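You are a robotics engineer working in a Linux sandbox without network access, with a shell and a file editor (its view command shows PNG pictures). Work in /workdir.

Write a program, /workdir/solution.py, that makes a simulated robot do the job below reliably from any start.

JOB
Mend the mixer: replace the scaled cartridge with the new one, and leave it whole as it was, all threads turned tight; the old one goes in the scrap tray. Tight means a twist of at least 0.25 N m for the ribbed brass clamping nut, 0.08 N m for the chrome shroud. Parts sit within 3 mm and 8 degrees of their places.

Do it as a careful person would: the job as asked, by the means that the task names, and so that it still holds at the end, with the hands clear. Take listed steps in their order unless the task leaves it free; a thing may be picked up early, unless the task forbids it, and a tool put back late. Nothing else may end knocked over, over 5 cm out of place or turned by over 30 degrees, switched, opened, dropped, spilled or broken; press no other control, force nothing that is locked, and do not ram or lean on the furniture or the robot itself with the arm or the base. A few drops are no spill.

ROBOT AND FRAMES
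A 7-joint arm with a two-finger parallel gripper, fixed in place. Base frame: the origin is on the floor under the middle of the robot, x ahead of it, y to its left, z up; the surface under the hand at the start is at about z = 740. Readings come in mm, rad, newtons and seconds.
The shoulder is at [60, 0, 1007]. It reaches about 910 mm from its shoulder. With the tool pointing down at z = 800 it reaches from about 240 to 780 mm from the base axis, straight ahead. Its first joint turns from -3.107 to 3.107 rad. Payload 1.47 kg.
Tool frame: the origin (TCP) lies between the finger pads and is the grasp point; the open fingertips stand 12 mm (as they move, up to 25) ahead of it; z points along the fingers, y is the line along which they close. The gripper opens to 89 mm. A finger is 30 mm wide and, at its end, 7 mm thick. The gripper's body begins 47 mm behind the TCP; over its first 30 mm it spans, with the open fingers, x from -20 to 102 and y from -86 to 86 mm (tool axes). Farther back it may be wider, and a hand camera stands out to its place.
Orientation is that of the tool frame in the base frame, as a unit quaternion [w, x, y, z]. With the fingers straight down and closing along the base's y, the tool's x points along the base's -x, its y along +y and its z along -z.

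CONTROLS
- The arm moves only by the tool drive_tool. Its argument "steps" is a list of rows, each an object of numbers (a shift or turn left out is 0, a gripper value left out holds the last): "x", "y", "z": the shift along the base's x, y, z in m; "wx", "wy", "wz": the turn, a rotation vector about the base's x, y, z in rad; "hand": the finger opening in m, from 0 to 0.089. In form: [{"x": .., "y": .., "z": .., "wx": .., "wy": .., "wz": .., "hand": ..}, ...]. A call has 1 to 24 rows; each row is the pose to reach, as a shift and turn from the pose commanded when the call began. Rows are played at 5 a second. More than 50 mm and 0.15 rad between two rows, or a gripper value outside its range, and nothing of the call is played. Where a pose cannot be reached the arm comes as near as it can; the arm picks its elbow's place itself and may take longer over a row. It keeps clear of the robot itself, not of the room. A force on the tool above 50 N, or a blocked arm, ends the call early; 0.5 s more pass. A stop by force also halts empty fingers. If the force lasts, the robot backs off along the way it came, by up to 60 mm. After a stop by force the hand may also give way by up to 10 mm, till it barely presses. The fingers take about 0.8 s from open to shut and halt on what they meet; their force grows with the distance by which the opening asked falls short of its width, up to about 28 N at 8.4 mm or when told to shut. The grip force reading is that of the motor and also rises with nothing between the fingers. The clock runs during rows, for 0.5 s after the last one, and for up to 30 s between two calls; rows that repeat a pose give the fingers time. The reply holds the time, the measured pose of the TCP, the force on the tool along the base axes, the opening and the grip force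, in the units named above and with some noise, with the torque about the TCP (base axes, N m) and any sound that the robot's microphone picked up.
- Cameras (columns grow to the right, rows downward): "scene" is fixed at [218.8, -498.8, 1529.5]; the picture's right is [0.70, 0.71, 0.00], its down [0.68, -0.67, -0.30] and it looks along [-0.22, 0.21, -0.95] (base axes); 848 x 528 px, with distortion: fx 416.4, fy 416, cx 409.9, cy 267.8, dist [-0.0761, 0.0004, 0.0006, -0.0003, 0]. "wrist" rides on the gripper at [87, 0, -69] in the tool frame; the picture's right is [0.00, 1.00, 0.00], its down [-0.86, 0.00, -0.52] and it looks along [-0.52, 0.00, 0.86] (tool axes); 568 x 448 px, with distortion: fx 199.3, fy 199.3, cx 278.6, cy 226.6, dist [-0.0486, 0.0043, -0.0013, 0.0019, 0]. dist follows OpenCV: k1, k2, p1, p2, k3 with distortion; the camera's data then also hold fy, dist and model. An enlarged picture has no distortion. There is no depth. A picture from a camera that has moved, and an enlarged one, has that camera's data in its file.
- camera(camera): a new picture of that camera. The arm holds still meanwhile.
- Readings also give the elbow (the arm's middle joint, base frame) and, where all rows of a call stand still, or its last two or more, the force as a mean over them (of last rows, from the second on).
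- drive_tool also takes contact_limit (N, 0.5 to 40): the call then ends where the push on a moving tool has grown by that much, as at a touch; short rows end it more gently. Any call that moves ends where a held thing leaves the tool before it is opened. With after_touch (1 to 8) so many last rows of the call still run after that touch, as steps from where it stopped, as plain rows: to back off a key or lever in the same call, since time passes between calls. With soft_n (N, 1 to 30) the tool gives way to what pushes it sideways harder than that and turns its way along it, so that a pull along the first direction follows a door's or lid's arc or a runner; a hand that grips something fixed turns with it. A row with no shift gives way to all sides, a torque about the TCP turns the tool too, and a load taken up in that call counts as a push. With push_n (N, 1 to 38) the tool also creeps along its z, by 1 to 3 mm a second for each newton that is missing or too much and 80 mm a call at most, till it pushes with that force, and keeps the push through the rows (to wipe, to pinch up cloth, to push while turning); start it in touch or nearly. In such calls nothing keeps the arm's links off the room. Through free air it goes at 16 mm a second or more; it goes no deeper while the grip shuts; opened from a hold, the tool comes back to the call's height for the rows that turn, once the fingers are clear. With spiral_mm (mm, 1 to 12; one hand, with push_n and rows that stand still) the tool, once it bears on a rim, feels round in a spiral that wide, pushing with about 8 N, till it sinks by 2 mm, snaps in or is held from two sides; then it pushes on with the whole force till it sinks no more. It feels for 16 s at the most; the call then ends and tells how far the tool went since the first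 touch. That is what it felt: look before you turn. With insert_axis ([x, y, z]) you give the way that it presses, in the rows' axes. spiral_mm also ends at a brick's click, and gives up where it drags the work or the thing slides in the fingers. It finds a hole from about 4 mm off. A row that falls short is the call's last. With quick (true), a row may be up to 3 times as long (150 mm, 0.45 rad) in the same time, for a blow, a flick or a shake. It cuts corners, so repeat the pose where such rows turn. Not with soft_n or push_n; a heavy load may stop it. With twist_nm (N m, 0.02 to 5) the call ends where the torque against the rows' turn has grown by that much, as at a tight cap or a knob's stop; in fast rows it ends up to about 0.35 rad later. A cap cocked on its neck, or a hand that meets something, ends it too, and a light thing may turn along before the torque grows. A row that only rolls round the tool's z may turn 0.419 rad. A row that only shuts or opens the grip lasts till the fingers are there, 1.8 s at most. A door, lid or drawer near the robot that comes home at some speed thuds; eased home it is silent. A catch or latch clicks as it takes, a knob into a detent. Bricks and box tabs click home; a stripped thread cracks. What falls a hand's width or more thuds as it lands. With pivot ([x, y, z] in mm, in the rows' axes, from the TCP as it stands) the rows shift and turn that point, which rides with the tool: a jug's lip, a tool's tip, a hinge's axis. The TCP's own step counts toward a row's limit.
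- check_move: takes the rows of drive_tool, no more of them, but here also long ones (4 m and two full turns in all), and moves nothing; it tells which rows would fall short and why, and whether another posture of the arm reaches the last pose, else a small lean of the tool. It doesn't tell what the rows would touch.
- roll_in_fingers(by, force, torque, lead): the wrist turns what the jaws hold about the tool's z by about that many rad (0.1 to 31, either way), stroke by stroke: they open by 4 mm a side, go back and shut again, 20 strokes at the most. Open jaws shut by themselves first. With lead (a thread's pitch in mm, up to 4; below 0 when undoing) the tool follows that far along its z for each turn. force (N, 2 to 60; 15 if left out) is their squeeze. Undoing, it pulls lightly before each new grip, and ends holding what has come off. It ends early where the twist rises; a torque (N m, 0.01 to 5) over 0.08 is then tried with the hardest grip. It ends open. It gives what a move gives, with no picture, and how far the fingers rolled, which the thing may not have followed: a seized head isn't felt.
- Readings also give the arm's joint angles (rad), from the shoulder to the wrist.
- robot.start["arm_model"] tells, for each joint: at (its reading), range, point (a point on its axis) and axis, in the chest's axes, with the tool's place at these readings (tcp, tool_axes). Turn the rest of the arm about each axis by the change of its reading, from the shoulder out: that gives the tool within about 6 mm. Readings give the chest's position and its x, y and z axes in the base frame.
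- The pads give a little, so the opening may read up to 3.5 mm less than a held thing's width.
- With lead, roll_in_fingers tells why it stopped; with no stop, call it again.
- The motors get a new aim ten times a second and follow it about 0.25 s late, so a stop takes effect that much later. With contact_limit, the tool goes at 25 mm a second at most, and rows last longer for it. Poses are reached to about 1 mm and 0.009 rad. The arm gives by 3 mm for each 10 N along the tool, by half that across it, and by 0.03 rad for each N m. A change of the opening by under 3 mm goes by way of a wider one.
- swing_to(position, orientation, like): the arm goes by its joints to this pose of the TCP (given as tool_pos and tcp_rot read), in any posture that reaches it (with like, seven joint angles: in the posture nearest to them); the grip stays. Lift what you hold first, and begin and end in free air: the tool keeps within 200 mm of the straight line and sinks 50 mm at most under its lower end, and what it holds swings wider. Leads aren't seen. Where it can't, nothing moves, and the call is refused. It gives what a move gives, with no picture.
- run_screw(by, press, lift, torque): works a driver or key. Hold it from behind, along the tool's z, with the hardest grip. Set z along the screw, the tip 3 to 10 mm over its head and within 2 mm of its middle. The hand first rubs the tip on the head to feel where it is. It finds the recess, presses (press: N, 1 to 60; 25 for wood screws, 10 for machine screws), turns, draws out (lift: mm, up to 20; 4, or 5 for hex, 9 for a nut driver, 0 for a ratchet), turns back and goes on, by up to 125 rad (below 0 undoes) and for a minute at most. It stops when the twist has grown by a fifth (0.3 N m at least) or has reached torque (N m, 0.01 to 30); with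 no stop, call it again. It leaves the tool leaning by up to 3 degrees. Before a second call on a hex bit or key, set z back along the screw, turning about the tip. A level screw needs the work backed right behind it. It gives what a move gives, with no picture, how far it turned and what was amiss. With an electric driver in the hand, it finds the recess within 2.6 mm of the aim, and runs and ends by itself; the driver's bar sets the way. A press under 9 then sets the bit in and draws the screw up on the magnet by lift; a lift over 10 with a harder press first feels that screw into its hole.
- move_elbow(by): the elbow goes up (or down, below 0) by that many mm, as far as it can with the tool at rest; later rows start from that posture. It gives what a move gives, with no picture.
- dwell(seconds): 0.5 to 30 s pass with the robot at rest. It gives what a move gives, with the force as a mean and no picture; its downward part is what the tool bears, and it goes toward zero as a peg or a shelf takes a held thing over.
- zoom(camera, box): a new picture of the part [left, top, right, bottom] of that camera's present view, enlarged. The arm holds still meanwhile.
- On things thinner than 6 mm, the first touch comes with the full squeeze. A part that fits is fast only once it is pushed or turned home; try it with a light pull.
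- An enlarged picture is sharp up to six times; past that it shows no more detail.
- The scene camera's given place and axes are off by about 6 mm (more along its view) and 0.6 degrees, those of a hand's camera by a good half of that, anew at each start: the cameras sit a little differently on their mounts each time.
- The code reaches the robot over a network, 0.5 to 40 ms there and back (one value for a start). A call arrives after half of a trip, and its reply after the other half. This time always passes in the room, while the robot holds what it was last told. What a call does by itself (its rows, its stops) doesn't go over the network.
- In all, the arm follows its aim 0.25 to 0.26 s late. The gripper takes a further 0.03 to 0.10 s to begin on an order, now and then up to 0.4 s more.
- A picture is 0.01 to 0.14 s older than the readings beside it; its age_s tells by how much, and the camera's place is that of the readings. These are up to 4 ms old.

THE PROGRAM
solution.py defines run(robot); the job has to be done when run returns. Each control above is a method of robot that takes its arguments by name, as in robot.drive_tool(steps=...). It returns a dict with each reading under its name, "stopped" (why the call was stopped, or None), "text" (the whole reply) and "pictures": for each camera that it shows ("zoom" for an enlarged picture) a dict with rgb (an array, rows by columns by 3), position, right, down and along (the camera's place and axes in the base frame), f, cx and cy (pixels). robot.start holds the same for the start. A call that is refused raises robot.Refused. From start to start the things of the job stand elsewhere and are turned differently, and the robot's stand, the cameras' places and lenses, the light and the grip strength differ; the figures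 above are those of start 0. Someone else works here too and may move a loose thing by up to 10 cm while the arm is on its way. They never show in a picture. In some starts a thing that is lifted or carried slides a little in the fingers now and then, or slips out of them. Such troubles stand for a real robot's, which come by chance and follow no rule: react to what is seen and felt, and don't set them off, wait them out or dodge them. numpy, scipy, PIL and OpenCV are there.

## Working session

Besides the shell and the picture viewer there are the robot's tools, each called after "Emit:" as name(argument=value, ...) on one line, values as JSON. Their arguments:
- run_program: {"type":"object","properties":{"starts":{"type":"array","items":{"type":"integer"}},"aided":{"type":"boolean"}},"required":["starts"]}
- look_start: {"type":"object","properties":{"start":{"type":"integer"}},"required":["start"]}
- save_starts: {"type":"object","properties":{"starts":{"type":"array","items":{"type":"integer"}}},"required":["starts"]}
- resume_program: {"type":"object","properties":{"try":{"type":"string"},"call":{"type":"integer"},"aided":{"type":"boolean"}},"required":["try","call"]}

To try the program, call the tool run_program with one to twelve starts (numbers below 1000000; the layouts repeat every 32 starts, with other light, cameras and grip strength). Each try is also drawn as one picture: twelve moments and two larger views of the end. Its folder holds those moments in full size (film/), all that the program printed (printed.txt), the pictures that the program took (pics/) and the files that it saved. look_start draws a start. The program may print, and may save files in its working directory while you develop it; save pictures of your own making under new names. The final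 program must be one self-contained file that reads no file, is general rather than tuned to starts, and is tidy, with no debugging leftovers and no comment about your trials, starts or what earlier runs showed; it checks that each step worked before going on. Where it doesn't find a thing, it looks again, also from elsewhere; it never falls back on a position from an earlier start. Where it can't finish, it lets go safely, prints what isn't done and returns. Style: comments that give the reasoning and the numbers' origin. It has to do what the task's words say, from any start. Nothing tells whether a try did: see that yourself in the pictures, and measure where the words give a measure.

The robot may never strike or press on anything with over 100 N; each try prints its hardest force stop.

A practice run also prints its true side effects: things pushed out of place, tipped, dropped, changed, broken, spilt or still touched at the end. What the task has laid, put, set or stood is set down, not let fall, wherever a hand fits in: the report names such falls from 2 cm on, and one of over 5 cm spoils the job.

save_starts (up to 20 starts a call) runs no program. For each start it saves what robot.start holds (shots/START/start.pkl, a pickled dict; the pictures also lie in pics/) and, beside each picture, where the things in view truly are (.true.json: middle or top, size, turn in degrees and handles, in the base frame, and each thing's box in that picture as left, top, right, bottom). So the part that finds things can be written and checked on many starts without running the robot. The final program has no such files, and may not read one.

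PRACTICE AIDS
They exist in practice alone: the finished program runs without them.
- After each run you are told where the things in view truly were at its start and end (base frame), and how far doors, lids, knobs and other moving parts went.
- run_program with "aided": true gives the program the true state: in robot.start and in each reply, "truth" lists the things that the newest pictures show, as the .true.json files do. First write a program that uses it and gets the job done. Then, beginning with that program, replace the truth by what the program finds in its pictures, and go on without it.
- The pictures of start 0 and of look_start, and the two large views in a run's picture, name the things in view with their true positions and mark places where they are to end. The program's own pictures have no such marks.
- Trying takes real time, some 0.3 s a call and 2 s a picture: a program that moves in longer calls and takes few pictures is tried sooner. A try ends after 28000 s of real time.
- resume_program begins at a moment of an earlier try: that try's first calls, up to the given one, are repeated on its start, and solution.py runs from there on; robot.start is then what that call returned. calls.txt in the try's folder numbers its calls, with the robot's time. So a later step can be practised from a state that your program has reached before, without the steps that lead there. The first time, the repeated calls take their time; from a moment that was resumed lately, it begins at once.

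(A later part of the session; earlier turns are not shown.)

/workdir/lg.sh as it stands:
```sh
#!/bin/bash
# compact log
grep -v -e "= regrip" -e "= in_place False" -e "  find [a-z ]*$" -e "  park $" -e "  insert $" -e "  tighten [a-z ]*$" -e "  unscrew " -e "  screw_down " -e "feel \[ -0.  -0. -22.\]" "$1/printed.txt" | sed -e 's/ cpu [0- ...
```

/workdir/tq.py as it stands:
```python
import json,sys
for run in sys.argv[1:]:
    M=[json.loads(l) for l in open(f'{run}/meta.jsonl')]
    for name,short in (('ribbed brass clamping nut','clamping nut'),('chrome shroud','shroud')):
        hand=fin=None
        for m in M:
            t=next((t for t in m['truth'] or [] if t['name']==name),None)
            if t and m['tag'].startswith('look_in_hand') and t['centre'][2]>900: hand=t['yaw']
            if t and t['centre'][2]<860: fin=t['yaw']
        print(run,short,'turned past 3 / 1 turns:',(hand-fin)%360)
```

```bash
cd /workdir && for r in runs/033_*; do python3 tq.py $r | tr '\n' ' '; echo; done; echo; ./lg.sh runs/033_start19 170 | grep -v " swing " | grep -B24 -A22 "does not come off"; echo ------; ./lg.sh runs/033_start21 170 | grep -v " swing " | grep -B12 -A14 "holds the hand"
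```

```text
runs/033_start15 clamping nut turned past 3 / 1 turns: 13.0 runs/033_start15 shroud turned past 3 / 1 turns: 183.0 
runs/033_start19 clamping nut turned past 3 / 1 turns: 14.0 runs/033_start19 shroud turned past 3 / 1 turns: 181.0 
runs/033_start20 clamping nut turned past 3 / 1 turns: 12.0 runs/033_start20 shroud turned past 3 / 1 turns: 181.0 
runs/033_start21 clamping nut turned past 3 / 1 turns: 15.0 runs/033_start21 shroud turned past 3 / 1 turns: 181.0 
runs/033_start22 clamping nut turned past 3 / 1 turns: 14.0 runs/033_start22 shroud turned past 3 / 1 turns: 181.0 
runs/033_start24 clamping nut turned past 3 / 1 turns: 13.0 runs/033_start24 shroud turned past 3 / 1 turns: 181.0 
runs/033_start25 clamping nut turned past 3 / 1 turns: 11.0 runs/033_start25 shroud turned past 3 / 1 turns: 182.0 
runs/033_start27 clamping nut turned past 3 / 1 turns: 33.0 runs/033_start27 shroud turned past 3 / 1 turns: 59.0 

 142.4 #60 take_off stop ring True
 148.4 #63 feel SHORT [-0.1 0. -32.8] went [-2.4 -1.9 -33.3] | clock: 148.4 / tool_pos: [612.5, 348.3, 888.1] / tcp_rot: [0.001, 0.482, 0.876, -0.002] / ft_force: [-0.4, 
 151.9 #66 = pick op 33.2 tool [614.5 350. 889.1] tilt 0 roll -1.52
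 154.8 #68 = look_in_hand 0.53 grip [0.1 -0.1 25.9] [613.4 348. 910.8] yaw 90.1 tilt 0.0 | err [0.4 0. 0.3] ttilt 0
 170.0 #74 = set_down [525.3 170. 766.] tilt 0 J [0.31, 0.23, 0.04, 2.11, -0.02, 0.81, -1.56]
 170.0 #74 take_off clamping nut True
 178.4 #78 feel SHORT [-1.5 0.5 -57.6] went [-0.9 0.5 -54.2] | clock: 178.4 / tool_pos: [615.4, 350.2, 864.7] / tcp_rot: [-0.002, 0.482, 0.876, 0.002] / ft_force: [0.0, -
 180.9 #80 = pick op 46.7 tool [614.8 350.4 861.4] tilt 0 roll -1.51
 182.4 #81 turn 1.09 went 1.02 Tz -0.05 F [-0.3 2.2 0.1] 
 183.6 #82 feel [0. 0. 8.] -> True went [0. 0. 0.] F [0.3 3.3 -1.4]
 193.6 #86 turn 4.86 went 4.53 Tz 0.02 F [-3.1 -0.4 -2.] 
 194.7 #87 feel [0. 0. 8.] -> True went [0. 0. 0.] F [-3.2 -1. 1.7]
 204.9 #91 turn 4.87 went 4.55 Tz 0.02 F [0.9 3. -4.6] 
 206.3 #92 feel [0. 0. 8.] -> True went [0. 0.1 0.] F [-2. 1.7 -1.4]
 217.4 #97 turn 4.88 went 4.55 Tz -0.02 F [-0.2 -3.1 1.2] 
 218.8 #98 feel [0. 0. 8.] -> True went [0. 0. 0.] F [-0.5 -0.4 -0.7]
 230.0 #103 turn 4.87 went 4.55 Tz 0.01 F [3.4 -0.1 -0.7] 
 231.9 #104 feel [0. 0. 8.] -> True went [-0.1 0.3 3.2] F [2.4 -2.3 -1.5]
 242.5 #108 turn 4.88 went 4.53 Tz -0.50 F [-0.4 -2.4 -0.3] 
 243.5 #109 feel [0. 0. 8.] -> True went [0. 0. 0.] F [0.8 -1.3 0.3]
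 254.9 #114 turn 4.86 went 4.51 Tz -0.49 F [1.3 2.3 -0.2] 
 256.2 #115 feel [0. 0. 8.] -> True went [0. 0. 0.] F [0.1 2. -0.9]
 266.7 #119 turn 4.86 went 4.50 Tz -0.33 F [1.1 2. 0.5] 
 267.9 #120 feel [0. 0. 8.] -> True went [0. 0. 0.] F [0.7 1. -0.4]
clamping nut: the clamping nut does not come off its thread
 277.1 #125 free_hand 
 300.3 #134 = set_down [385.6 249. 771.4] tilt 0 J [0.68, -0.03, -0.02, 2.44, -0.01, 0.72, 1.59]
 301.4 #135 take_off clamping nut False
 308.1 #139 = look_on_table clamping nut 0.88 [384.7 249.6 740.] yaw 145.1 tilt 0.0 | err [-0.3 -0.4 0.5] ttilt 0
 308.1 #139 take_off slip washer True
 324.9 #146 = pick op 34.6 tool [614.4 349.7 879.7] tilt 0 roll -0.83
 328.2 #148 = look_in_hand 0.73 grip [0.5 -0. 25.8] [613.6 349.3 910.9] yaw 90.1 tilt 0.0 | err [-0.4 -0.7 -0.4] ttilt 0
 344.1 #154 = set_down [345.3 349.3 765.8] tilt 0 J [0.77, 0.11, 0.12, 2.27, -0.01, 0.76, -1.58]
 344.1 #154 scrap scaled cartridge True
 352.7 #158 feel SHORT [-0.5 -1.3 -41.6] went [-3.3 -4. -41.] | clock: 352.7 / tool_pos: [612.0, 347.5, 881.2] / tcp_rot: [0.002, 0.484, 0.875, 0.001] / ft_force: [0.9, -
 356.2 #161 = pick op 23.9 tool [615.4 350.5 880.8] tilt 0 roll -1.58
 365.3 #164 = find_tray [684.8 180.2] true [685.0, 180.0, 744.0]
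 365.3 #165 = look_in_hand 0.57 grip [0.2 -0.1 58.9] [620.2 160.8 901.7] yaw 74.8 tilt 0.6 | err [-0.6 -0.1 1.2] ttilt 1 dyaw 0.8
 373.4 #167 feel SHORT [0.7 -1.1 -69.2] went [1.4 -2.4 -65.6] | clock: 373.4 / tool_pos: [685.5, 178.9, 818.6] / tcp_rot: [-0.002, 0.99, 0.14, -0.001] / ft_force: [0.2, -
 378.2 #170 = set_down [684.8 180.2 803.] tilt 0 J [0.51, 0.76, -0.34, 1.31, 0.26, 1.12, -0.14]
 378.2 #170 scrap scaled cartridge False
 392.0 #176 = look_on_table scaled cartridge 0.64 [685.2 179.3 744.] yaw 73.2 tilt 0.5 | err [-0.1 -0.3 -0.5] ttilt 0 dyaw -0.8
 407.3 #179 = find_tray [685.8 178.2] true [685.0, 180.0, 744.0]
 407.3 #179 put_on new cartridge True
 423.4 #185 = look_on_table new cartridge 0.74 [542.4 392.5 740.] yaw -155.3 tilt 0.0 | err [-0.9 -0.1 -0.5] ttilt 0 dyaw 0.7
 454.7 #192 = pick op 23.7 tool [542.6 392.4 800.6] tilt 0 roll -1.93
 461.4 #195 = look_in_hand 0.43 grip [0.4 0.2 66.9] [613.8 350.9 904.7] yaw -178.4 tilt 5.8 | err [-2.4 2.3 6.9] ttilt 1 dyaw 1.6
------
 664.9 #287 = insert [565. 349.7 863.6] yaw 89.9 tilt 0.4 | err [0. -0.3 1.1] ttilt 0
 667.5 #289 put_on stop ring False
 675.7 #293 = look_on_mixer stop ring 0.79 [565.1 349.3 863.3] yaw 89.8 tilt 0.0 | err [0.1 -0.7 0.8] ttilt 0
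 675.7 #293 = in_place True
 675.7 #293 put_on shroud True
 683.8 #297 = look_on_table shroud 0.82 [354.6 349.1 740.] yaw -31.4 tilt 0.0 | err [-0.4 0.1 0.4] ttilt 0
 695.6 #300 = pick op 52.8 tool [353.8 349.1 780.5] tilt 0 roll -1.25
 711.2 #305 = look_in_hand 0.65 grip [-0.4 0.2 40.2] [565.5 349.1 911.8] yaw 90.1 tilt 0.5 | err [-0.5 -0.7 0.1] ttilt 0
 718.7 #310 feel [-0.8 -0.1 -44.8] -> True went [-1.8 -0.1 -41.8] F [0.5 0.8 -1.3]
 721.5 #312 feel [-0. -0. -8.] -> True went [-0.2 -0.5 -2.2] F [0.5 0.6 0.]
 741.0 #313 rest {'push_n': 10, 'spiral_mm': 3} went [-0.5 0.4 -40.7] F [0.1 -0.2 6.] | clock: 741.0
 742.4 #314 feel [0. 0. 83.3] -> True went [-0.2 -0.2 -0.8] F [3.6 0.6 -1.3]
shroud: something holds the hand down
 742.4 #314 free_hand 
 748.9 #316 feel SHORT [0. 0. 84.] went [-1.8 0.9 86.4] | clock: 748.9 / tool_pos: [562.4, 350.1, 954.0] / tcp_rot: [0.008, -0.537, 0.843, 0.004] / ft_force: [-0.5, 0.2, 
 771.2 #324 = set_down [434.9 430.6 780.3] tilt 0 J [0.69, 0.47, 0.18, 1.77, -0.1, 0.9, -1.5]
 772.4 #325 put_on shroud False
 779.1 #329 = look_on_table shroud 0.85 [435. 430. 740.] yaw -17.2 tilt 0.0 | err [-0. -0. 0.4] ttilt 0
 793.4 #335 = pick op 53.8 tool [434.7 429.6 781.1] tilt 0 roll 0.95
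 804.0 #339 = look_in_hand 0.71 grip [0.2 -0. 40.6] [565.6 349.5 911.7] yaw 89.8 tilt 0.1 | err [-0.3 0.5 1.] ttilt 0
 817.2 #345 feel [-0. -0. -42.7] -> True went [0. 0.5 -35.8] F [-0.2 1. 0.2]
 817.2 #345 = insert [564.9 349.8 822.9] yaw 89.8 tilt 0.1 | err [-0. -0.2 0.2] ttilt 0
 825.4 #348 turn -2.50 went -2.32 Tz 0.03 F [-2.7 0.5 4.3] 
 829.7 #349 turn -2.50 went -2.31 Tz 0.00 F [-0.8 2.1 3.2] 
 842.0 #354 turn -2.50 went -2.33 Tz -0.04 F [-0.1 0.1 0.5] 
 845.1 #355 turn -2.50 went -1.62 Tz -0.12 F [-0.3 1.2 0.3] stopped in row 13: the torque grew by th
    Tz: 0.09 0.12 0.13 0.10 0.12 0.30 0.29
```

```bash
cd /workdir && ./lg.sh runs/033_start25 190 | grep -v " swing " | grep -B8 -A14 "do not hold"; echo -----; ./lg.sh runs/033_start15 190 | grep -v " swing " | grep -v " turn -\?[0-9]"| grep -B3 -A32 "SLIP"
```

```text
 405.5 #172 feel [-0. -0. -20.7] -> True went [0.6 1.3 -16.8] F [0.8 2.2 -0.2]
 406.6 #173 rest {'push_n': 15} went [0.3 0.1 -0.4] F [-4.6 1.4 9.5] | clock: 406.6
 406.6 #173 = insert [665.8 252.6 819.5] yaw 180.0 tilt 0.4 | err [0.1 2.4 -1.] ttilt 0 dyaw -3.0
 410.2 #175 put_on new cartridge False
 420.7 #181 = look_on_mixer new cartridge 0.77 [665.4 250.6 820.4] yaw -177.2 tilt 0.0 | err [-0.1 -0.5 -0.1] ttilt 0 dyaw -0.2
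 420.7 #181 = in_place True
 420.7 #181 put_on slip washer True
 432.6 #186 = look_on_table slip washer 0.96 [395.1 251.4 740.] yaw 104.2 tilt 0.0 | err [0.1 0.4 0.7] ttilt 0
slip washer: the fingers do not hold the slip washer
 442.4 #190 free_hand 
 448.1 #192 put_on slip washer False
 454.0 #196 = look_on_table slip washer 0.00 [411.2 229.7 740.] yaw 104.2 tilt 0.0 | err [-33.8 -1.3 0.7] ttilt 0
 467.1 #202 = candidates [array([443., 232.])]
 475.9 #207 = look_on_table slip washer 0.96 [444.7 230.7 740.] yaw 104.2 tilt 0.0 | err [-0.3 -0.3 0.7] ttilt 0
 485.8 #211 = pick op 33.6 tool [444.7 230.9 765.7] tilt 0 roll -0.41
 495.3 #215 = look_in_hand 0.75 grip [-0. -0. 25.7] [666.5 250. 909.8] yaw 90.0 tilt 0.0 | err [-0.5 0. 0.5] ttilt 0
 507.5 #222 feel [-0. -0. -18.9] -> True went [0.1 -0.1 -15.] F [0.6 -0.4 0.2]
 507.5 #222 = insert [665.7 249.6 853.9] yaw 90.0 tilt 0.1 | err [-0.3 -0.4 -0.4] ttilt 0
 510.2 #224 put_on slip washer False
 516.7 #228 = look_on_mixer slip washer 0.87 [665.8 249.8 853.9] yaw 89.9 tilt 0.0 | err [-0.2 -0.2 0.6] ttilt 0
 516.7 #228 = in_place True
 516.7 #228 put_on clamping nut True
 524.5 #232 = look_on_table clamping nut 0.81 [476.6 410.7 740.] yaw -18.3 tilt 0.0 | err [0.6 -0.3 0.4] ttilt 0
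-----
 231.2 #106 feel [0. 0. 8.] -> True went [0. 0. -0.1] F [-0.5 0. -0.8]
 243.8 #112 feel [0. 0. 8.] -> True went [0. 0. 0.] F [2.1 -0.2 -2.1]
 263.0 #121 = look_in_hand 0.77 grip [-0.1 0. 38.3] [647.7 -222.8 903.7] yaw -37.5 tilt 0.1 | err [-0.3 0.2 0.2] ttilt 0
 267.9 #123 SLIP clamping nut from [647.6 -222.3 949.2] at [517.5 -74.2 950.8] the part slipped out of the fingers
 267.9 #123 TEXT ['heard: thud'] from [647.6 -222.3 949.2] at [517.5 -74.2 950.8]
clamping nut: the part slipped out of the fingers
 267.9 #123 free_hand 
 271.2 #125 take_off clamping nut False
 281.7 #131 = candidates [array([675., -124.])]
 298.7 #140 = look_on_table clamping nut 0.78 [672. -123.2 775.7] yaw -62.0 tilt 170.3 | err [-0.5 -0.9 -0.5] ttilt 172
 298.7 #140 take_off slip washer True
 318.0 #145 = pick op 34.1 tool [647.1 -223.2 879.1] tilt 0 roll -0.66
 321.3 #147 = look_in_hand 0.80 grip [-0. -0. 25.5] [647. -223.4 910.9] yaw 45.1 tilt 0.0 | err [-0. -0.4 -0.4] ttilt 0
 338.2 #154 = set_down [455.7 -60.6 765.5] tilt 0 J [-0.39, -0.04, 0.24, 2.45, 0.01, 0.73, -1.58]
 338.2 #154 scrap scaled cartridge True
 350.1 #161 = pick op 24.3 tool [647.4 -222.5 880.2] tilt 0 roll -1.53
 359.4 #164 = find_tray [455.9 -332.8] true [457.0, -332.0, 744.0]
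 359.4 #165 = look_in_hand 0.54 grip [-0.4 0. 64.6] [400.3 -286.9 896.] yaw 23.6 tilt 0.1 | err [0.7 -0.2 0.5] ttilt 0 dyaw -0.4
 372.3 #170 = set_down [456.3 -333.1 808.6] tilt 0 J [-0.53, 0.3, -0.18, 2.01, 0.07, 0.84, -0.05]
 372.3 #170 scrap scaled cartridge False
 386.1 #176 = look_on_table scaled cartridge 0.69 [455.5 -332.7 743.9] yaw 23.2 tilt 0.5 | err [0.1 -0.2 -0.6] ttilt 0 dyaw -0.8
 401.0 #179 = find_tray [456.9 -331.8] true [457.0, -332.0, 744.0]
 401.0 #179 put_on new cartridge True
 416.2 #185 = look_on_table new cartridge 0.79 [617.5 -380.8 740.] yaw 58.5 tilt 0.0 | err [0.3 0.5 -0.5] ttilt 0 dyaw -0.5
 433.1 #189 = pick op 24.0 tool [618. -380.6 800.4] tilt 0 roll -1.54
 441.0 #192 = look_in_hand 0.71 grip [-0.7 0. 60.1] [647.1 -222.3 911.3] yaw 135.0 tilt 0.2 | err [-0. -0.1 -0.2] ttilt 0 dyaw -1.0
 456.7 #201 feel [-0. -0. -21.9] -> True went [0.1 0.8 -17.8] F [0.5 -0.1 0.9]
 457.8 #202 rest {'push_n': 15} went [0.5 -0.5 0.2] F [-5.2 1.8 10.8] | clock: 457.8
 457.8 #202 = insert [647.5 -223.3 820.3] yaw 135.0 tilt 0.3 | err [-0.7 -0.1 -0.2] ttilt 0 dyaw -1.0
 460.9 #204 put_on new cartridge False
 472.5 #210 = look_on_mixer new cartridge 0.75 [647.5 -222.9 819.9] yaw 135.7 tilt 0.0 | err [-0.5 0.2 -0.6] ttilt 0 dyaw -0.3
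 472.5 #210 = in_place True
 472.5 #210 put_on slip washer True
 485.3 #215 = look_on_table slip washer 0.93 [456.5 -59.5 740.] yaw 102.0 tilt 0.0 | err [0.5 0.5 0.7] ttilt 0
 497.0 #221 = pick op 34.1 tool [456.7 -59.7 766.1] tilt 0 roll -0.87
 506.6 #225 = look_in_hand 0.73 grip [0. -0.1 26.] [645.1 -221.7 911.9] yaw 45.3 tilt 0.2 | err [0.1 0.3 0.6] ttilt 0
```

```bash
cd /workdir; ls; wc -l src/*; cat build.sh
```

```text
__pycache__
aid1.py
aidlib.py
build.sh
data
dev
devlib.py
dv.py
ed.py
exp.py
keep.sh
lay.py
lay2.py
lg.sh
mont.py
o8.txt
pics
pl.py
reach.py
runs
shots
show.sh
solution.py
src
start0
survey.py
t1.py
t10.py
t11.py
t12.py
t13.py
t14.py
t15.py
t16.py
t17.py
t18.py
t19.py
t2.py
t20.py
t21.py
t22.py
t23.py
t24.py
t25.py
t26.py
t27.py
t28.py
t29.py
t3.py
t30.py
t31.py
t32.py
t33.py
t34.py
t35.py
t36.py
t37.py
t38.py
t4.py
t40.py
t41.py
t42.py
t43.py
t44.py
t45.py
t46.py
t47.py
t47b.py
t48.py
t49.py
t5.py
t50.py
t6.py
t7.py
t8.py
t9.py
tq.py
v
  102 src/a_base.py
  164 src/b_view.py
  205 src/c_shape.py
   73 src/c_shape_plate.py
  201 src/d_arm.py
  173 src/e_parts.py
  363 src/f_find.py
  415 src/g_job.py
 1696 total
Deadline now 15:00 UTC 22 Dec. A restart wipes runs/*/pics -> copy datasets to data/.
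Rivets fitted: (63,33) z 746.55, residual 0.06mm, but plate pose differs 1-2mm/0.3deg from truth at random per start (cause not known yet).
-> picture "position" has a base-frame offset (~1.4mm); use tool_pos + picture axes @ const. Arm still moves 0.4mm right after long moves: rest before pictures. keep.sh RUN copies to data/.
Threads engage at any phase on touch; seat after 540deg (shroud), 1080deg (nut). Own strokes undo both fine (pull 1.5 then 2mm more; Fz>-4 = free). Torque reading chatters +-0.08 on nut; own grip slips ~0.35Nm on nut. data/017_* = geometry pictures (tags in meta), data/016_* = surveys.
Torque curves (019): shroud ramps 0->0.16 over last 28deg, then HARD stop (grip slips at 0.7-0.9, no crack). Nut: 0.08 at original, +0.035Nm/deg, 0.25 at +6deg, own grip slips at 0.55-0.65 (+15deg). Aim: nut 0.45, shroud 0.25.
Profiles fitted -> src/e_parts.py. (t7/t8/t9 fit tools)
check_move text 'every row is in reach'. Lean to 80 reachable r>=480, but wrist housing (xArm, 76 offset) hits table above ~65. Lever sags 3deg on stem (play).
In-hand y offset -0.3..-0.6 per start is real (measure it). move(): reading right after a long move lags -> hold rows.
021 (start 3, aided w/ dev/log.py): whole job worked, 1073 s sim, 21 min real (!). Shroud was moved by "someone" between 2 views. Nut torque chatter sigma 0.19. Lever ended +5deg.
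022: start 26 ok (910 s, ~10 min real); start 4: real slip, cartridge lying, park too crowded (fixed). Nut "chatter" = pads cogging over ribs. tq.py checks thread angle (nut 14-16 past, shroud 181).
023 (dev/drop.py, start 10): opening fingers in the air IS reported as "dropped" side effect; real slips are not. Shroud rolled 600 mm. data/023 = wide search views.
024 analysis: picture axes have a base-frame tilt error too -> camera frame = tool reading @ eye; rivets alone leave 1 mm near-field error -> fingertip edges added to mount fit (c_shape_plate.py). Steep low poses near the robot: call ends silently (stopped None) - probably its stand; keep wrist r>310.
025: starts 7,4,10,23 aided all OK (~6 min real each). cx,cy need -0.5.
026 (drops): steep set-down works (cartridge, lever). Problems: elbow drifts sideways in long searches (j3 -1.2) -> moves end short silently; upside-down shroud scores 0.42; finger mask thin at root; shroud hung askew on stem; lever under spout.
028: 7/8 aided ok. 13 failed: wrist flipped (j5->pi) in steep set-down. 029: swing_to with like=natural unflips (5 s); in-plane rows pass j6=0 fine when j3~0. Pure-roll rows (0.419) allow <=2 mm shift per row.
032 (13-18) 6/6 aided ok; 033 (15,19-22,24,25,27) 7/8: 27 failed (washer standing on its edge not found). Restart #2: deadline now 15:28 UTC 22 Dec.
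#!/bin/bash
# build.sh [dev files]: src/*.py (+ dev extras) -> solution.py
cd /workdir; cat src/*.py "$@" > solution.py; python3 -m py_compile solution.py
```

```bash
cd /workdir; cat src/a_base.py src/b_view.py
```

```text
import contextlib
import math

import cv2
import numpy as np
from scipy import ndimage, optimize
from scipy.spatial import cKDTree
from scipy.spatial.transform import Rotation

# Lengths are in mm, angles in rad, places in the base frame.
SHOULDER = np.array([60.0, 0.0])
TABLE = 740.0
UP = np.array([0.0, 0.0, 1.0])
STILL = np.zeros(3)


class Trouble(Exception):
    """A step did not work out."""


class Refusal(Trouble):
    """The robot would not do a call, and nothing has moved."""


class Lost(Trouble):
    """A thing is nowhere to be seen, so there is no use in trying again."""


def wrap(angle, period=2 * math.pi):
    return (angle + period / 2) % period - period / 2


def unit(angle):
    return np.array([math.cos(angle), math.sin(angle)])


def bearing(vector):
    return math.atan2(vector[1], vector[0])


def at(xy, z):
    return np.array([xy[0], xy[1], z], float)


def length(vector):
    return float(np.linalg.norm(vector))


def turned(rotvec):
    return Rotation.from_rotvec(rotvec).as_matrix()


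def rotvec_of(matrix):
    return Rotation.from_matrix(matrix).as_rotvec()


class Pose:
    """A frame: its origin and, as columns, its axes."""

    def __init__(self, origin, axes=np.eye(3)):
        self.origin, self.axes = np.array(origin, float), axes

    @classmethod
    def upright(cls, xy, z, yaw=0.0):
        return cls(at(xy, z), turned(UP * yaw))

    def __matmul__(self, other):
        return Pose(self.place(other.origin), self.axes @ other.axes)

    def inverse(self):
        return Pose(-self.origin @ self.axes, self.axes.T)

    def place(self, points):
        return points @ self.axes.T + self.origin

    def local(self, points):
        return (points - self.origin) @ self.axes

    def moved(self, shift, turn=STILL):
        """Shifted, and turned about its own origin, along the outer axes."""
        return Pose(self.origin + shift, turned(turn) @ self.axes)

    def lifted(self, by):
        return self.moved(UP * by)

    @property
    def xy(self):
        return self.origin[:2]

    @property
    def z(self):
        return self.origin[2]

    @property
    def yaw(self):
        return bearing(self.axes[:, 0])

    @property
    def tilt(self):
        return math.acos(min(1.0, abs(self.axes[2, 2])))


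# ---------------------------------------------------------------- pictures

def tips_ahead(opening):
    """How far the fingertips stand ahead of the TCP (measured by touching the table)."""
    return float(np.interp(opening, [0, 10, 25, 35, 45, 55, 70, 89], [24.4, 25.3, 25.1, 24.8, 23.6, 22.1, 19, 12.6]))


def camera_frame(picture):
    """Axes: to the picture's right, down, and along the view."""
    return Pose(picture["position"], np.array([picture[k] for k in ("right", "down", "along")], float).T)


class Camera:
    """The lens of a picture at a given frame."""

    def __init__(self, picture, frame, mount):
        self.height, self.width = picture["rgb"].shape[:2]
        self.focal = np.array([picture["f"], picture.get("fy", picture["f"])])
        # The centre is given from the first pixel's corner; here pixels count from its middle.
        self.centre = np.array([picture["cx"], picture["cy"]]) - 0.5
        self.dist = np.array(picture.get("dist", np.zeros(5)), float)
        self.given = frame
        self.remount(mount)

    def remount(self, mount):
        """Corrects the given frame by three shifts and a rotation vector, in its own axes."""
        self.frame = self.given @ Pose(mount[:3], turned(mount[3:]))

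    def project(self, points):
        """Pixels of points; far outside the picture for what the lens cannot show."""
        local = self.frame.local(points)
        depth = np.maximum(local[..., 2], 1e-3)
        x, y = local[..., 0] / depth, local[..., 1] / depth
        r2 = x * x + y * y
        k1, k2, p1, p2 = self.dist[:4]
        gain = 1 + k1 * r2 + k2 * r2 * r2
        pixels = np.stack([x * gain + 2 * p1 * x * y + p2 * (r2 + 2 * x * x),
                           y * gain + p1 * (r2 + 2 * y * y) + 2 * p2 * x * y], -1)
        # The distortion polynomial is no use beyond about 62 degrees off the axis.
        return np.where((r2 < 3.5)[..., None], pixels * self.focal + self.centre, -1e4)

    def pixel_size(self, points):
        return self.frame.local(points)[..., 2] / self.focal[0]


class View(Camera):
    """A picture; for the hand camera with the tool's pose and opening when it was taken."""

    def __init__(self, picture, frame, mount=np.zeros(6), tool=None, opening=0.0):
        super().__init__(picture, frame, mount)
        self.tool, self.opening = tool, opening
        # In logarithms a step in colour has the same size in light and in shade.
        self.log = np.log(picture["rgb"].astype(np.float32) + 12)
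        self._slopes = {}

    @staticmethod
    def sample(image, pixels):
        """Interpolated values of a three-channel image of this view."""
        if not pixels.size:
            return np.zeros((*pixels.shape[:-1], 3))
        rows = pixels.reshape(-1, pixels.shape[-2], 2).astype(np.float32)
        values = cv2.remap(image, rows, None, cv2.INTER_LINEAR, borderMode=cv2.BORDER_REPLICATE)
        return values.reshape(*pixels.shape[:-1], 3)

    def slopes(self, blur):
        """Colour gradients along columns and rows, scaled so that an edge reads as its step."""
        if blur not in self._slopes:
            soft = cv2.GaussianBlur(self.log, (0, 0), blur) * np.float32(math.sqrt(2 * math.pi * (blur ** 2 + 1)))
            self._slopes[blur] = np.gradient(soft, axis=1), np.gradient(soft, axis=0)
        return self._slopes[blur]

    def shows(self, points):
        """Which points are in the picture and not behind the gripper."""
        pixels = self.project(points)
        seen = ((pixels >= 2) & (pixels <= [self.width - 3, self.height - 3])).all(-1)
        if self.tool is None:
            return seen
        eye = self.tool.local(self.frame.origin)
        rays = self.tool.local(points) - eye
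        # The fingers fill the slab 16 to each side of the closing line and widen towards the palm.
        # A ray that misses them where it first passes a pad's face within that slab misses them altogether.
        enters, leaves = ((x - eye[0]) / np.minimum(rays[..., 0], -1e-6) for x in (16, -16))
        share = np.clip((self.opening / 2 - 0.5) / np.maximum(np.abs(rays[..., 1]), 1e-6), enters, leaves)
        beside = share * np.abs(rays[..., 1]) - self.opening / 2
        behind = tips_ahead(self.opening) + 1.5 - eye[2] - share * rays[..., 2]
        finger = (share < 1) & (behind > 0) & (beside > np.minimum(-0.6, 2 - behind / 8)) & (beside < 14 + behind)
        palm = (enters < 1) & (eye[2] + enters * rays[..., 2] < -42)
        return seen & ~finger & ~palm


class Map:
    """A view laid flat on a level plane, with its colours taken relative to the grey table top."""

    def __init__(self, view, middle, half, cell, z, grey=None):
        ticks = np.arange(-half, half + cell / 2, cell)
        self.cell, self.z, self.eye = cell, z, view.frame.origin
        self.xy = np.stack(np.meshgrid(ticks, ticks), -1) + middle
        points = np.dstack([self.xy, np.full(self.xy.shape[:2], z)])
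        self.seen = view.shows(points)
        log = view.sample(view.log, view.project(points))
        if grey is None:
            # The table covers most of every map, so the median is its colour.
            grey = np.median(log[self.seen], axis=0) if self.seen.any() else np.zeros(3)
        self.grey = grey
        self.colour = (log - grey) * self.seen[..., None]
        red, green, blue = np.moveaxis(self.colour, -1, 0)
        self.light = (red + green + blue) / 3
        self.blueness = blue - red
        self.steel = (blue - red > 0.16) & (blue - red < 0.75) & (blue - green > 0.04) & (green - red > 0.04)
        self.blue = (blue - red > 0.8) & (blue - green > 0.3)
        self.red = (red - green > 0.4) & (green - blue < 0.25)
        self.brass = (green - blue > 0.3) & (red - green > 0.0)
        self.white = (self.light > 0.45) & (np.ptp(self.colour, axis=-1) < 0.25)
        self.bare = self.seen & (np.abs(self.light) < 0.45) & (np.ptp(self.colour, axis=-1) < 0.13)

    @property
    def uneven(self):
        """Chrome has the table's own colour, but sharp edges, which the table and soft shadows have not."""
        size = np.ones((3, 3), np.uint8)
        step = (cv2.dilate(self.colour, size) - cv2.erode(self.colour, size)).max(-1)
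        return (cv2.erode(self.seen.astype(np.uint8), size) > 0) & (step > 0.3)

    def behind(self, points):
        """The cells that a convex thing with these corners hides."""
        drop = np.maximum(self.eye[2] - points[:, 2:], 20)
        cast = self.eye[:2] + (points[:, :2] - self.eye[:2]) * (self.eye[2] - self.z) / drop
        outline = cv2.convexHull(np.round((cast - self.xy[0, 0]) / self.cell).astype(np.int32))
        return cv2.fillConvexPoly(np.zeros(self.seen.shape, np.uint8), outline, 1) > 0

    def grown(self, mask, by):
        return ndimage.distance_transform_edt(~mask) * self.cell <= by if mask.any() else mask

    def blobs(self, mask, least):
        """The places of each patch of a mask that covers `least` mm^2 or more, largest first."""
        labels, count = ndimage.label(mask)
        sizes = np.bincount(labels.ravel(), minlength=count + 1)[1:] * self.cell ** 2
        return [self.xy[labels == k + 1] for k in np.argsort(-sizes) if sizes[k] >= least]


def rectangles(flat, inside, outside, half, angles=np.arange(0, math.pi, math.pi / 36), rim_to=math.inf):
    """(score, pose), best first, of rectangles on a map that are filled with `inside` and have no
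    `outside` on a rim round them. The rim counts only up to `rim_to` along their y axis."""
    n = int((length(half) + 25) / flat.cell)
    cells = np.stack(np.meshgrid(*[np.arange(-n, n + 1) * flat.cell] * 2), -1)

    def share(image, zone):
        return cv2.filter2D(image.astype(np.float32), -1, zone / np.float32(zone.sum()), borderType=cv2.BORDER_CONSTANT)

    scores = []
    for angle in angles:
        along, across = cells @ unit(angle), cells @ unit(angle + math.pi / 2)
        beyond = np.maximum(np.abs(along) - half[0], np.abs(across) - half[1])
        scores.append(share(inside, beyond < 0) - share(outside, (beyond > 0) & (beyond < 22) & (across < rim_to)))
    best, which = np.max(scores, axis=0), np.argmax(scores, axis=0)
    peaks = np.argwhere((best == ndimage.maximum_filter(best, n)) & (best > 0.12))
    return sorted(((float(best[i, j]), Pose.upright(flat.xy[i, j], TABLE, angles[which[i, j]])) for i, j in peaks),
                  key=lambda found: -found[0])


def agreed(maps, masks):
    """For each cell, the share of the maps that see it in which it is marked."""
    return sum(mask & flat.seen for flat, mask in zip(maps, masks)) / np.maximum(sum(flat.seen for flat in maps), 1)
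```

```bash
cd /workdir; cat src/c_shape.py src/c_shape_plate.py
```

```text
# ---------------------------------------------------------------- fitting shapes to edges

# Edges are rows of a point and its direction, this far apart.
SPACING = 1.5


def circle(radius, z):
    angles = np.linspace(0, 2 * math.pi, int(2 * math.pi * radius / SPACING), endpoint=False)
    c, s = np.cos(angles), np.sin(angles)
    return np.column_stack([radius * c, radius * s, z + 0 * c, -s, c, 0 * c])


def line(a, b):
    count = max(1, int(length(b - a) / SPACING))
    along = (np.arange(count)[:, None] + 0.5) / count
    return np.hstack([a + along * (b - a), np.tile((b - a) / length(b - a), (count, 1))])


class Shape:
    """A body of revolution, given by the (radius, height) corners of its cross-section, with
    boxes (two opposite corners each) and open chains of straight edges. Its origin is its foot."""

    GRAIN = 0.25

    def __init__(self, section, boxes=(), chains=()):
        self.section = np.array(section, float)
        self.boxes = np.array(boxes, float).reshape(-1, 2, 3)
        self.radius, self.height = self.section.max(0)
        pieces = [circle(r, z) for r, z in self.section if r > 0]
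        for box in self.boxes:
            corners = box[np.indices((2, 2, 2)).reshape(3, -1).T, np.arange(3)]
            pieces += [line(a, b) for a in corners for b in corners if np.sum(b > a) == 1 and np.all(b >= a)]
        for chain in chains:
            pieces += [line(a, b) for a, b in zip(np.array(chain, float), np.array(chain[1:], float))]
        self.fixed = np.vstack(pieces)
        self.middle = UP * self.fixed[:, 2].max() / 2
        self.size = np.linalg.norm(self.fixed[:, :3] - self.middle, axis=1).max()
        # A loose cloud over its surface serves to keep other things off it.
        walls = [circle(*(a + share * (b - a))) for a, b in zip(self.section, self.section[1:])
                 if b[1] - a[1] > 12 for share in np.arange(10, b[1] - a[1], 10) / (b[1] - a[1])]
        self.cloud = np.vstack([self.fixed[::4]] + [wall[::6] for wall in walls])[:, :3]
        # The solid is shaved by a grain so that it does not hide its own edges.
        solid = np.zeros((int(self.height / self.GRAIN) + 8, int(self.radius / self.GRAIN) + 8), np.uint8)
        cv2.fillPoly(solid, [np.round(self.section / self.GRAIN + [0, 3]).astype(np.int32)], 1)
        self.solid = cv2.erode(solid, np.ones((3, 3), np.uint8))

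    def holds(self, points):
        row = np.clip(np.round(points[..., 2] / self.GRAIN + 3), 0, self.solid.shape[0] - 1).astype(int)
        column = np.minimum(np.hypot(points[..., 0], points[..., 1]) / self.GRAIN, self.solid.shape[1] - 1).astype(int)
        inside = self.solid[row, column] > 0
        for low, high in self.boxes:
            inside |= ((points > low + 0.4) & (points < high - 0.4)).all(-1)
        return inside

    def edges(self, view, pose, others=()):
        """Points and directions, in the shape's frame, of the edges that a view shows of it.
        `others` are (shape, pose) of things that may stand in front."""
        eye = pose.local(view.frame.origin)
        pieces = [self.fixed]
        for (r, z), (next_r, next_z) in zip(self.section, self.section[1:]):
            # Rising stretches of the section are outer walls: their outline depends on the viewpoint.
            if next_z - z > 3 and 0 < r < length(eye[:2]):
                for side in (1, -1):
                    out = unit(bearing(eye) + side * math.acos(r / length(eye[:2])))
                    pieces.append(line(at(r * out, z), at(next_r * out, next_z)))
        points, directions = np.hsplit(np.vstack(pieces), 2)
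        rays = (eye - points) / np.linalg.norm(eye - points, axis=1, keepdims=True)
        way = points + np.concatenate([np.arange(1, 10, 0.7), np.arange(10, 80, 1.4)])[:, None, None] * rays
        hidden = self.holds(way)
        for shape, place in others:
            hidden |= shape.holds(place.local(pose.place(way)))
        seen = ~hidden.any(0) & view.shows(pose.place(points))
        return points[seen], directions[seen]


def normals_of(view, pose, points, directions):
    along = view.project(pose.place(points + 0.1 * directions)) - view.project(pose.place(points))
    return along[:, ::-1] * [1, -1] / np.maximum(np.linalg.norm(along, axis=1, keepdims=True), 1e-9)


def edge_strength(view, pixels, normals, blur):
    """The step in colour across each normal, less the one along it, which is texture or grain."""
    du, dv = (view.sample(slope, pixels) for slope in view.slopes(blur))
    nu, nv = normals[..., :1], normals[..., 1:]
    return np.maximum(np.linalg.norm(du * nu + dv * nv, axis=-1) - np.linalg.norm(dv * nu - du * nv, axis=-1), 0)


def saturated(strength):
    """The table's own mottling stays under 0.05; from about 0.3 on an edge is beyond doubt."""
    return strength ** 2 / (strength ** 2 + 0.12 ** 2)


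def blur_for(view, pose, reach):
    """Pixels of blur that spread an edge over `reach` mm, in steps of half an octave."""
    pixels = max(1.0, reach / max(view.pixel_size(pose.origin), 1e-3))
    return 2 ** (round(2 * math.log2(min(pixels, 16))) / 2)


def support(shape, views, pose, shifts=STILL[None], reach=0.2, others=(), most=400):
    """For each shift of the pose, the share of the shape's edges that the views confirm."""
    total, count = np.zeros(len(shifts)), 0
    for view in views:
        points, directions = shape.edges(view, pose, others)
        thin = slice(None, None, len(points) // most + 1)
        normals = normals_of(view, pose, points[thin], directions[thin])
        pixels = view.project(pose.place(points[thin]) + shifts[:, None])
        total += saturated(edge_strength(view, pixels, normals, blur_for(view, pose, reach))).sum(1)
        count += len(normals)
    return total / max(count, 30)


def least_support(shape, views, pose, others):
    """A check on a fit: its support in the worst of the views that have most of it in sight, with edges
    of each direction counting about alike, so that one long edge of another thing does not pass for it."""
    scores = []
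    for view in views:
        points, directions = shape.edges(view, pose, others)
        if len(points) > max(30, 0.55 * len(shape.edges(view, pose)[0])):
            normals = normals_of(view, pose, points, directions)
            alike = np.sum(np.abs(normals @ normals.T) > math.cos(0.27), axis=1)
            strength = edge_strength(view, view.project(pose.place(points)), normals, blur_for(view, pose, 0.2))
            scores.append(np.average(saturated(strength), weights=1 / (alike + 10)))
    return min(scores, default=0.35)


def grid(reach, step):
    """Shifts that fill a box of these half sizes."""
    ticks = [np.arange(-(r // step), r // step + 1) * step for r in reach]
    return np.stack(np.meshgrid(*ticks), -1).reshape(-1, 3).astype(float)


def search(shape, views, poses, shifts, step, others=()):
    """The best supported of the poses under all the shifts."""
    scores = np.array([support(shape, views, pose, shifts, step / 2, others, most=160) for pose in poses])
    which, shift = np.unravel_index(np.argmax(scores), scores.shape)
    return poses[which].moved(shifts[shift])


def match_edges(view, pose, points, directions, reach):
    """A sighting: for each edge point the strongest edge in the picture within `reach` mm across it."""
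    normals = normals_of(view, pose, points, directions)
    pixels = view.project(pose.place(points))
    ticks = np.linspace(-1, 1, 21)
    span = max(reach / view.pixel_size(pose.origin), 2.0)
    strength = edge_strength(view, pixels + span * ticks[:, None, None] * normals, normals,
                             blur_for(view, pose, reach / 5))
    peak = (strength[1:-1] >= strength[:-2]) & (strength[1:-1] > strength[2:])
    best = 1 + np.argmax(peak * strength[1:-1] * np.exp(-2 * ticks[1:-1, None] ** 2), axis=0)
    before, top, after = (strength[best + k, np.arange(len(points))] for k in (-1, 0, 1))
    offset = span * (ticks[best] + 0.05 * np.clip((after - before) / np.maximum(2 * top - before - after, 1e-6), -1, 1))
    return view, points, pixels + offset[:, None] * normals, normals, np.sqrt(saturated(top)) * peak.any(0)


def misses(sightings, pose):
    """How far, in mm, each sighted point lies off its edge, times its weight."""
    return np.concatenate([((view.project(pose.place(points)) - pixels) * normals).sum(1)
                           * view.pixel_size(pose.place(points)) * weights
                           for view, points, pixels, normals, weights in sightings])


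def softened(off, most):
    """Misses that level off at `most`, so that a wrong edge pulls but little."""
    return off / np.sqrt(1 + (off / most) ** 2)


def refine(shape, views, guess, slack, axes=np.eye(3), others=()):
    """Pulls a pose onto the edges. `slack` says how far it may well lie from the guess
    along and about `axes`; a freedom without slack is held."""
    freedoms = np.diag(np.array(slack, float))[np.array(slack) > 0]

    def posed(values):
        change = values @ freedoms
        return guess.moved(axes @ change[:3], axes @ change[3:])

    scaled = np.zeros(len(freedoms))
    for reach in (2.0, 1.2, 0.7, 0.5):
        pose = posed(scaled)
        sightings = [match_edges(view, pose, *shape.edges(view, pose, others), reach) for view in views]

        def residuals(values):
            # Neighbouring points err alike, so each counts as if it were good to 0.5 mm only.
            return np.concatenate([softened(misses(sightings, posed(values)), reach / 4) / 0.5, values])

        scaled = optimize.least_squares(residuals, scaled, method="lm", max_nfev=12 * len(scaled) + 12).x
    return posed(scaled)


def best_fit(shape, views, guesses, reach, slack, axes=np.eye(3), others=()):
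    """(support, pose) of the best of the guesses, each shifted by up to `reach` along `axes`."""
    step = max(1.0, max(reach) / 8)
    pose = search(shape, views, guesses, grid(reach, step) @ axes.T, step, others)
    if step > 1.5:
        pose = search(shape, views, [pose], grid(np.minimum(reach, step), 1) @ axes.T, 1, others)
    pose = refine(shape, views, pose, slack, axes, others)
    return support(shape, views, pose, others=others)[0], pose


def plainer(plain, free):
    """Of two fits the one with fewer freedoms, unless the other is far better, or better and clearly elsewhere:
    more freedoms always gain up to a tenth of support, and bring a millimetre of noise."""
    change = plain[1].inverse() @ free[1]
    elsewhere = length(change.origin) > 3.5 or change.tilt > 0.07
    return free if free[0] > plain[0] + (0.04 if elsewhere else 0.16) else plain


# ---------------------------------------------------------------- the mixer's plate and the camera's mount

# The mixer's steel-blue plate is 150 x 90, centred on the axis, with a rivet of 8.5 near each corner.
PLATE = np.array([75.0, 45.0])
RIVETS = np.array([[63.0, 33.0], [63.0, -33.0], [-63.0, 33.0], [-63.0, -33.0]])
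RIVET_Z = 746.5
# The outline of a wide open fingertip in the tool frame, measured from the hand camera's pictures:
# end and back of the finger, front and far edge of its pad.
FINGERTIP = [[(15, 47.5, 10.6), (15, 51.5, 10.6)], [(15, 52.1, 9), (15, 52.1, -4)],
             [(9, 44.4, 9.9), (-9, 44.4, 9.9)], [(-13.7, 44.4, 3), (-13.7, 44.4, -12)]]


def plates(flat):
    """Poses, best first, of steel-blue rectangles within reach that have bare table round them."""
    # The mixer hides a part of the plate and of the table, so what is neither counts for little.
    other = 1.5 * flat.steel + 0.6 * (flat.seen & ~flat.bare & ~flat.steel)
    return [pose for _, pose in rectangles(flat, flat.steel, other, PLATE) if 300 < length(pose.xy - SHOULDER) < 800]


def rivet_places(pose):
    """The rivets of a plate at pose (x, y, direction)."""
    xy = pose[:2] + RIVETS @ np.array([unit(pose[2]), unit(pose[2] + math.pi / 2)])
    return np.column_stack([xy, np.full(4, RIVET_Z)])


def find_rivet(view, guess, within):
    """The pixel of the grey disc on steel blue near a guessed place, or None."""
    flat = Map(view, guess[:2], within + 9, 0.25, RIVET_Z, grey=np.zeros(3))
    radius = np.hypot(*np.meshgrid(*[np.arange(-32, 33) * flat.cell] * 2))
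    disc, rim = np.clip(4.5 - radius, 0, 0.5), np.clip(1.9 - np.abs(radius - 6.1), 0, 0.5)
    disc, rim = (disc / disc.sum()).astype(np.float32), (rim / rim.sum()).astype(np.float32)
    blueness = flat.blueness.astype(np.float32)
    around = cv2.filter2D(blueness, -1, rim)
    spread = np.sqrt(np.maximum(cv2.filter2D(blueness ** 2, -1, rim) - around ** 2, 0))
    contrast = around - cv2.filter2D(blueness, -1, disc)
    # An uneven surround means the plate's edge or the chrome body, not a rivet.
    score = contrast - 2 * spread
    whole = cv2.filter2D(flat.seen.astype(np.float32), -1, rim) > 0.99
    score[~whole | (np.linalg.norm(flat.xy - guess[:2], axis=-1) > within)] = -1
    i, j = np.unravel_index(np.argmax(score), score.shape)
    if score[i, j] < 0.1:
        return None
    near = np.s_[i - 4:i + 5, j - 4:j + 5]
    weight = np.maximum(contrast[near] - 0.9 * contrast[near].max(), 0)
    return view.project(at(np.tensordot(weight, flat.xy[near], 2) / weight.sum(), RIVET_Z))


def sight_fingertips(view, reach):
    edges = np.vstack([line(*(np.array(ends) * [1, side, 1])) for ends in FINGERTIP for side in (1, -1)])
    return match_edges(view, view.tool, *np.hsplit(edges, 2), reach)


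def fit_plate(rivets, tips, pose):
    """The plate's pose and the hand camera's mount error from rivets, as (view, number, pixel), and sightings
    of the fingertips. Seen from several sides, an error of the mount turns with the hand while the plate stays.
    Only the fingertips, being much nearer, tell a shifted camera from a turned one."""
    def rivet_misses(p):
        places = rivet_places(p[:3])
        for view, *_ in rivets + tips:
            view.remount(p[3:])
        return np.array([(view.project(places[k]) - pixel) * view.pixel_size(places[k]) for view, k, pixel in rivets])

    def residuals(p):
        # Rivets are good to 0.2 mm; the mount is off by about 3 mm and 0.006 rad.
        far = rivet_misses(p).ravel() / 0.2
        near = [softened(misses([sighting], sighting[0].tool), 0.4) for sighting in tips]
        return np.concatenate([far, *near, p[3:6] / 3, p[6:] / 0.006])

    fit = optimize.least_squares(residuals, np.concatenate([pose, np.zeros(6)]), loss="soft_l1", f_scale=2,
                                 x_scale=[1, 1, 0.01, 1, 1, 1, 0.005, 0.005, 0.005])
    return fit.x[:3], fit.x[3:], np.linalg.norm(rivet_misses(fit.x), axis=1)
```

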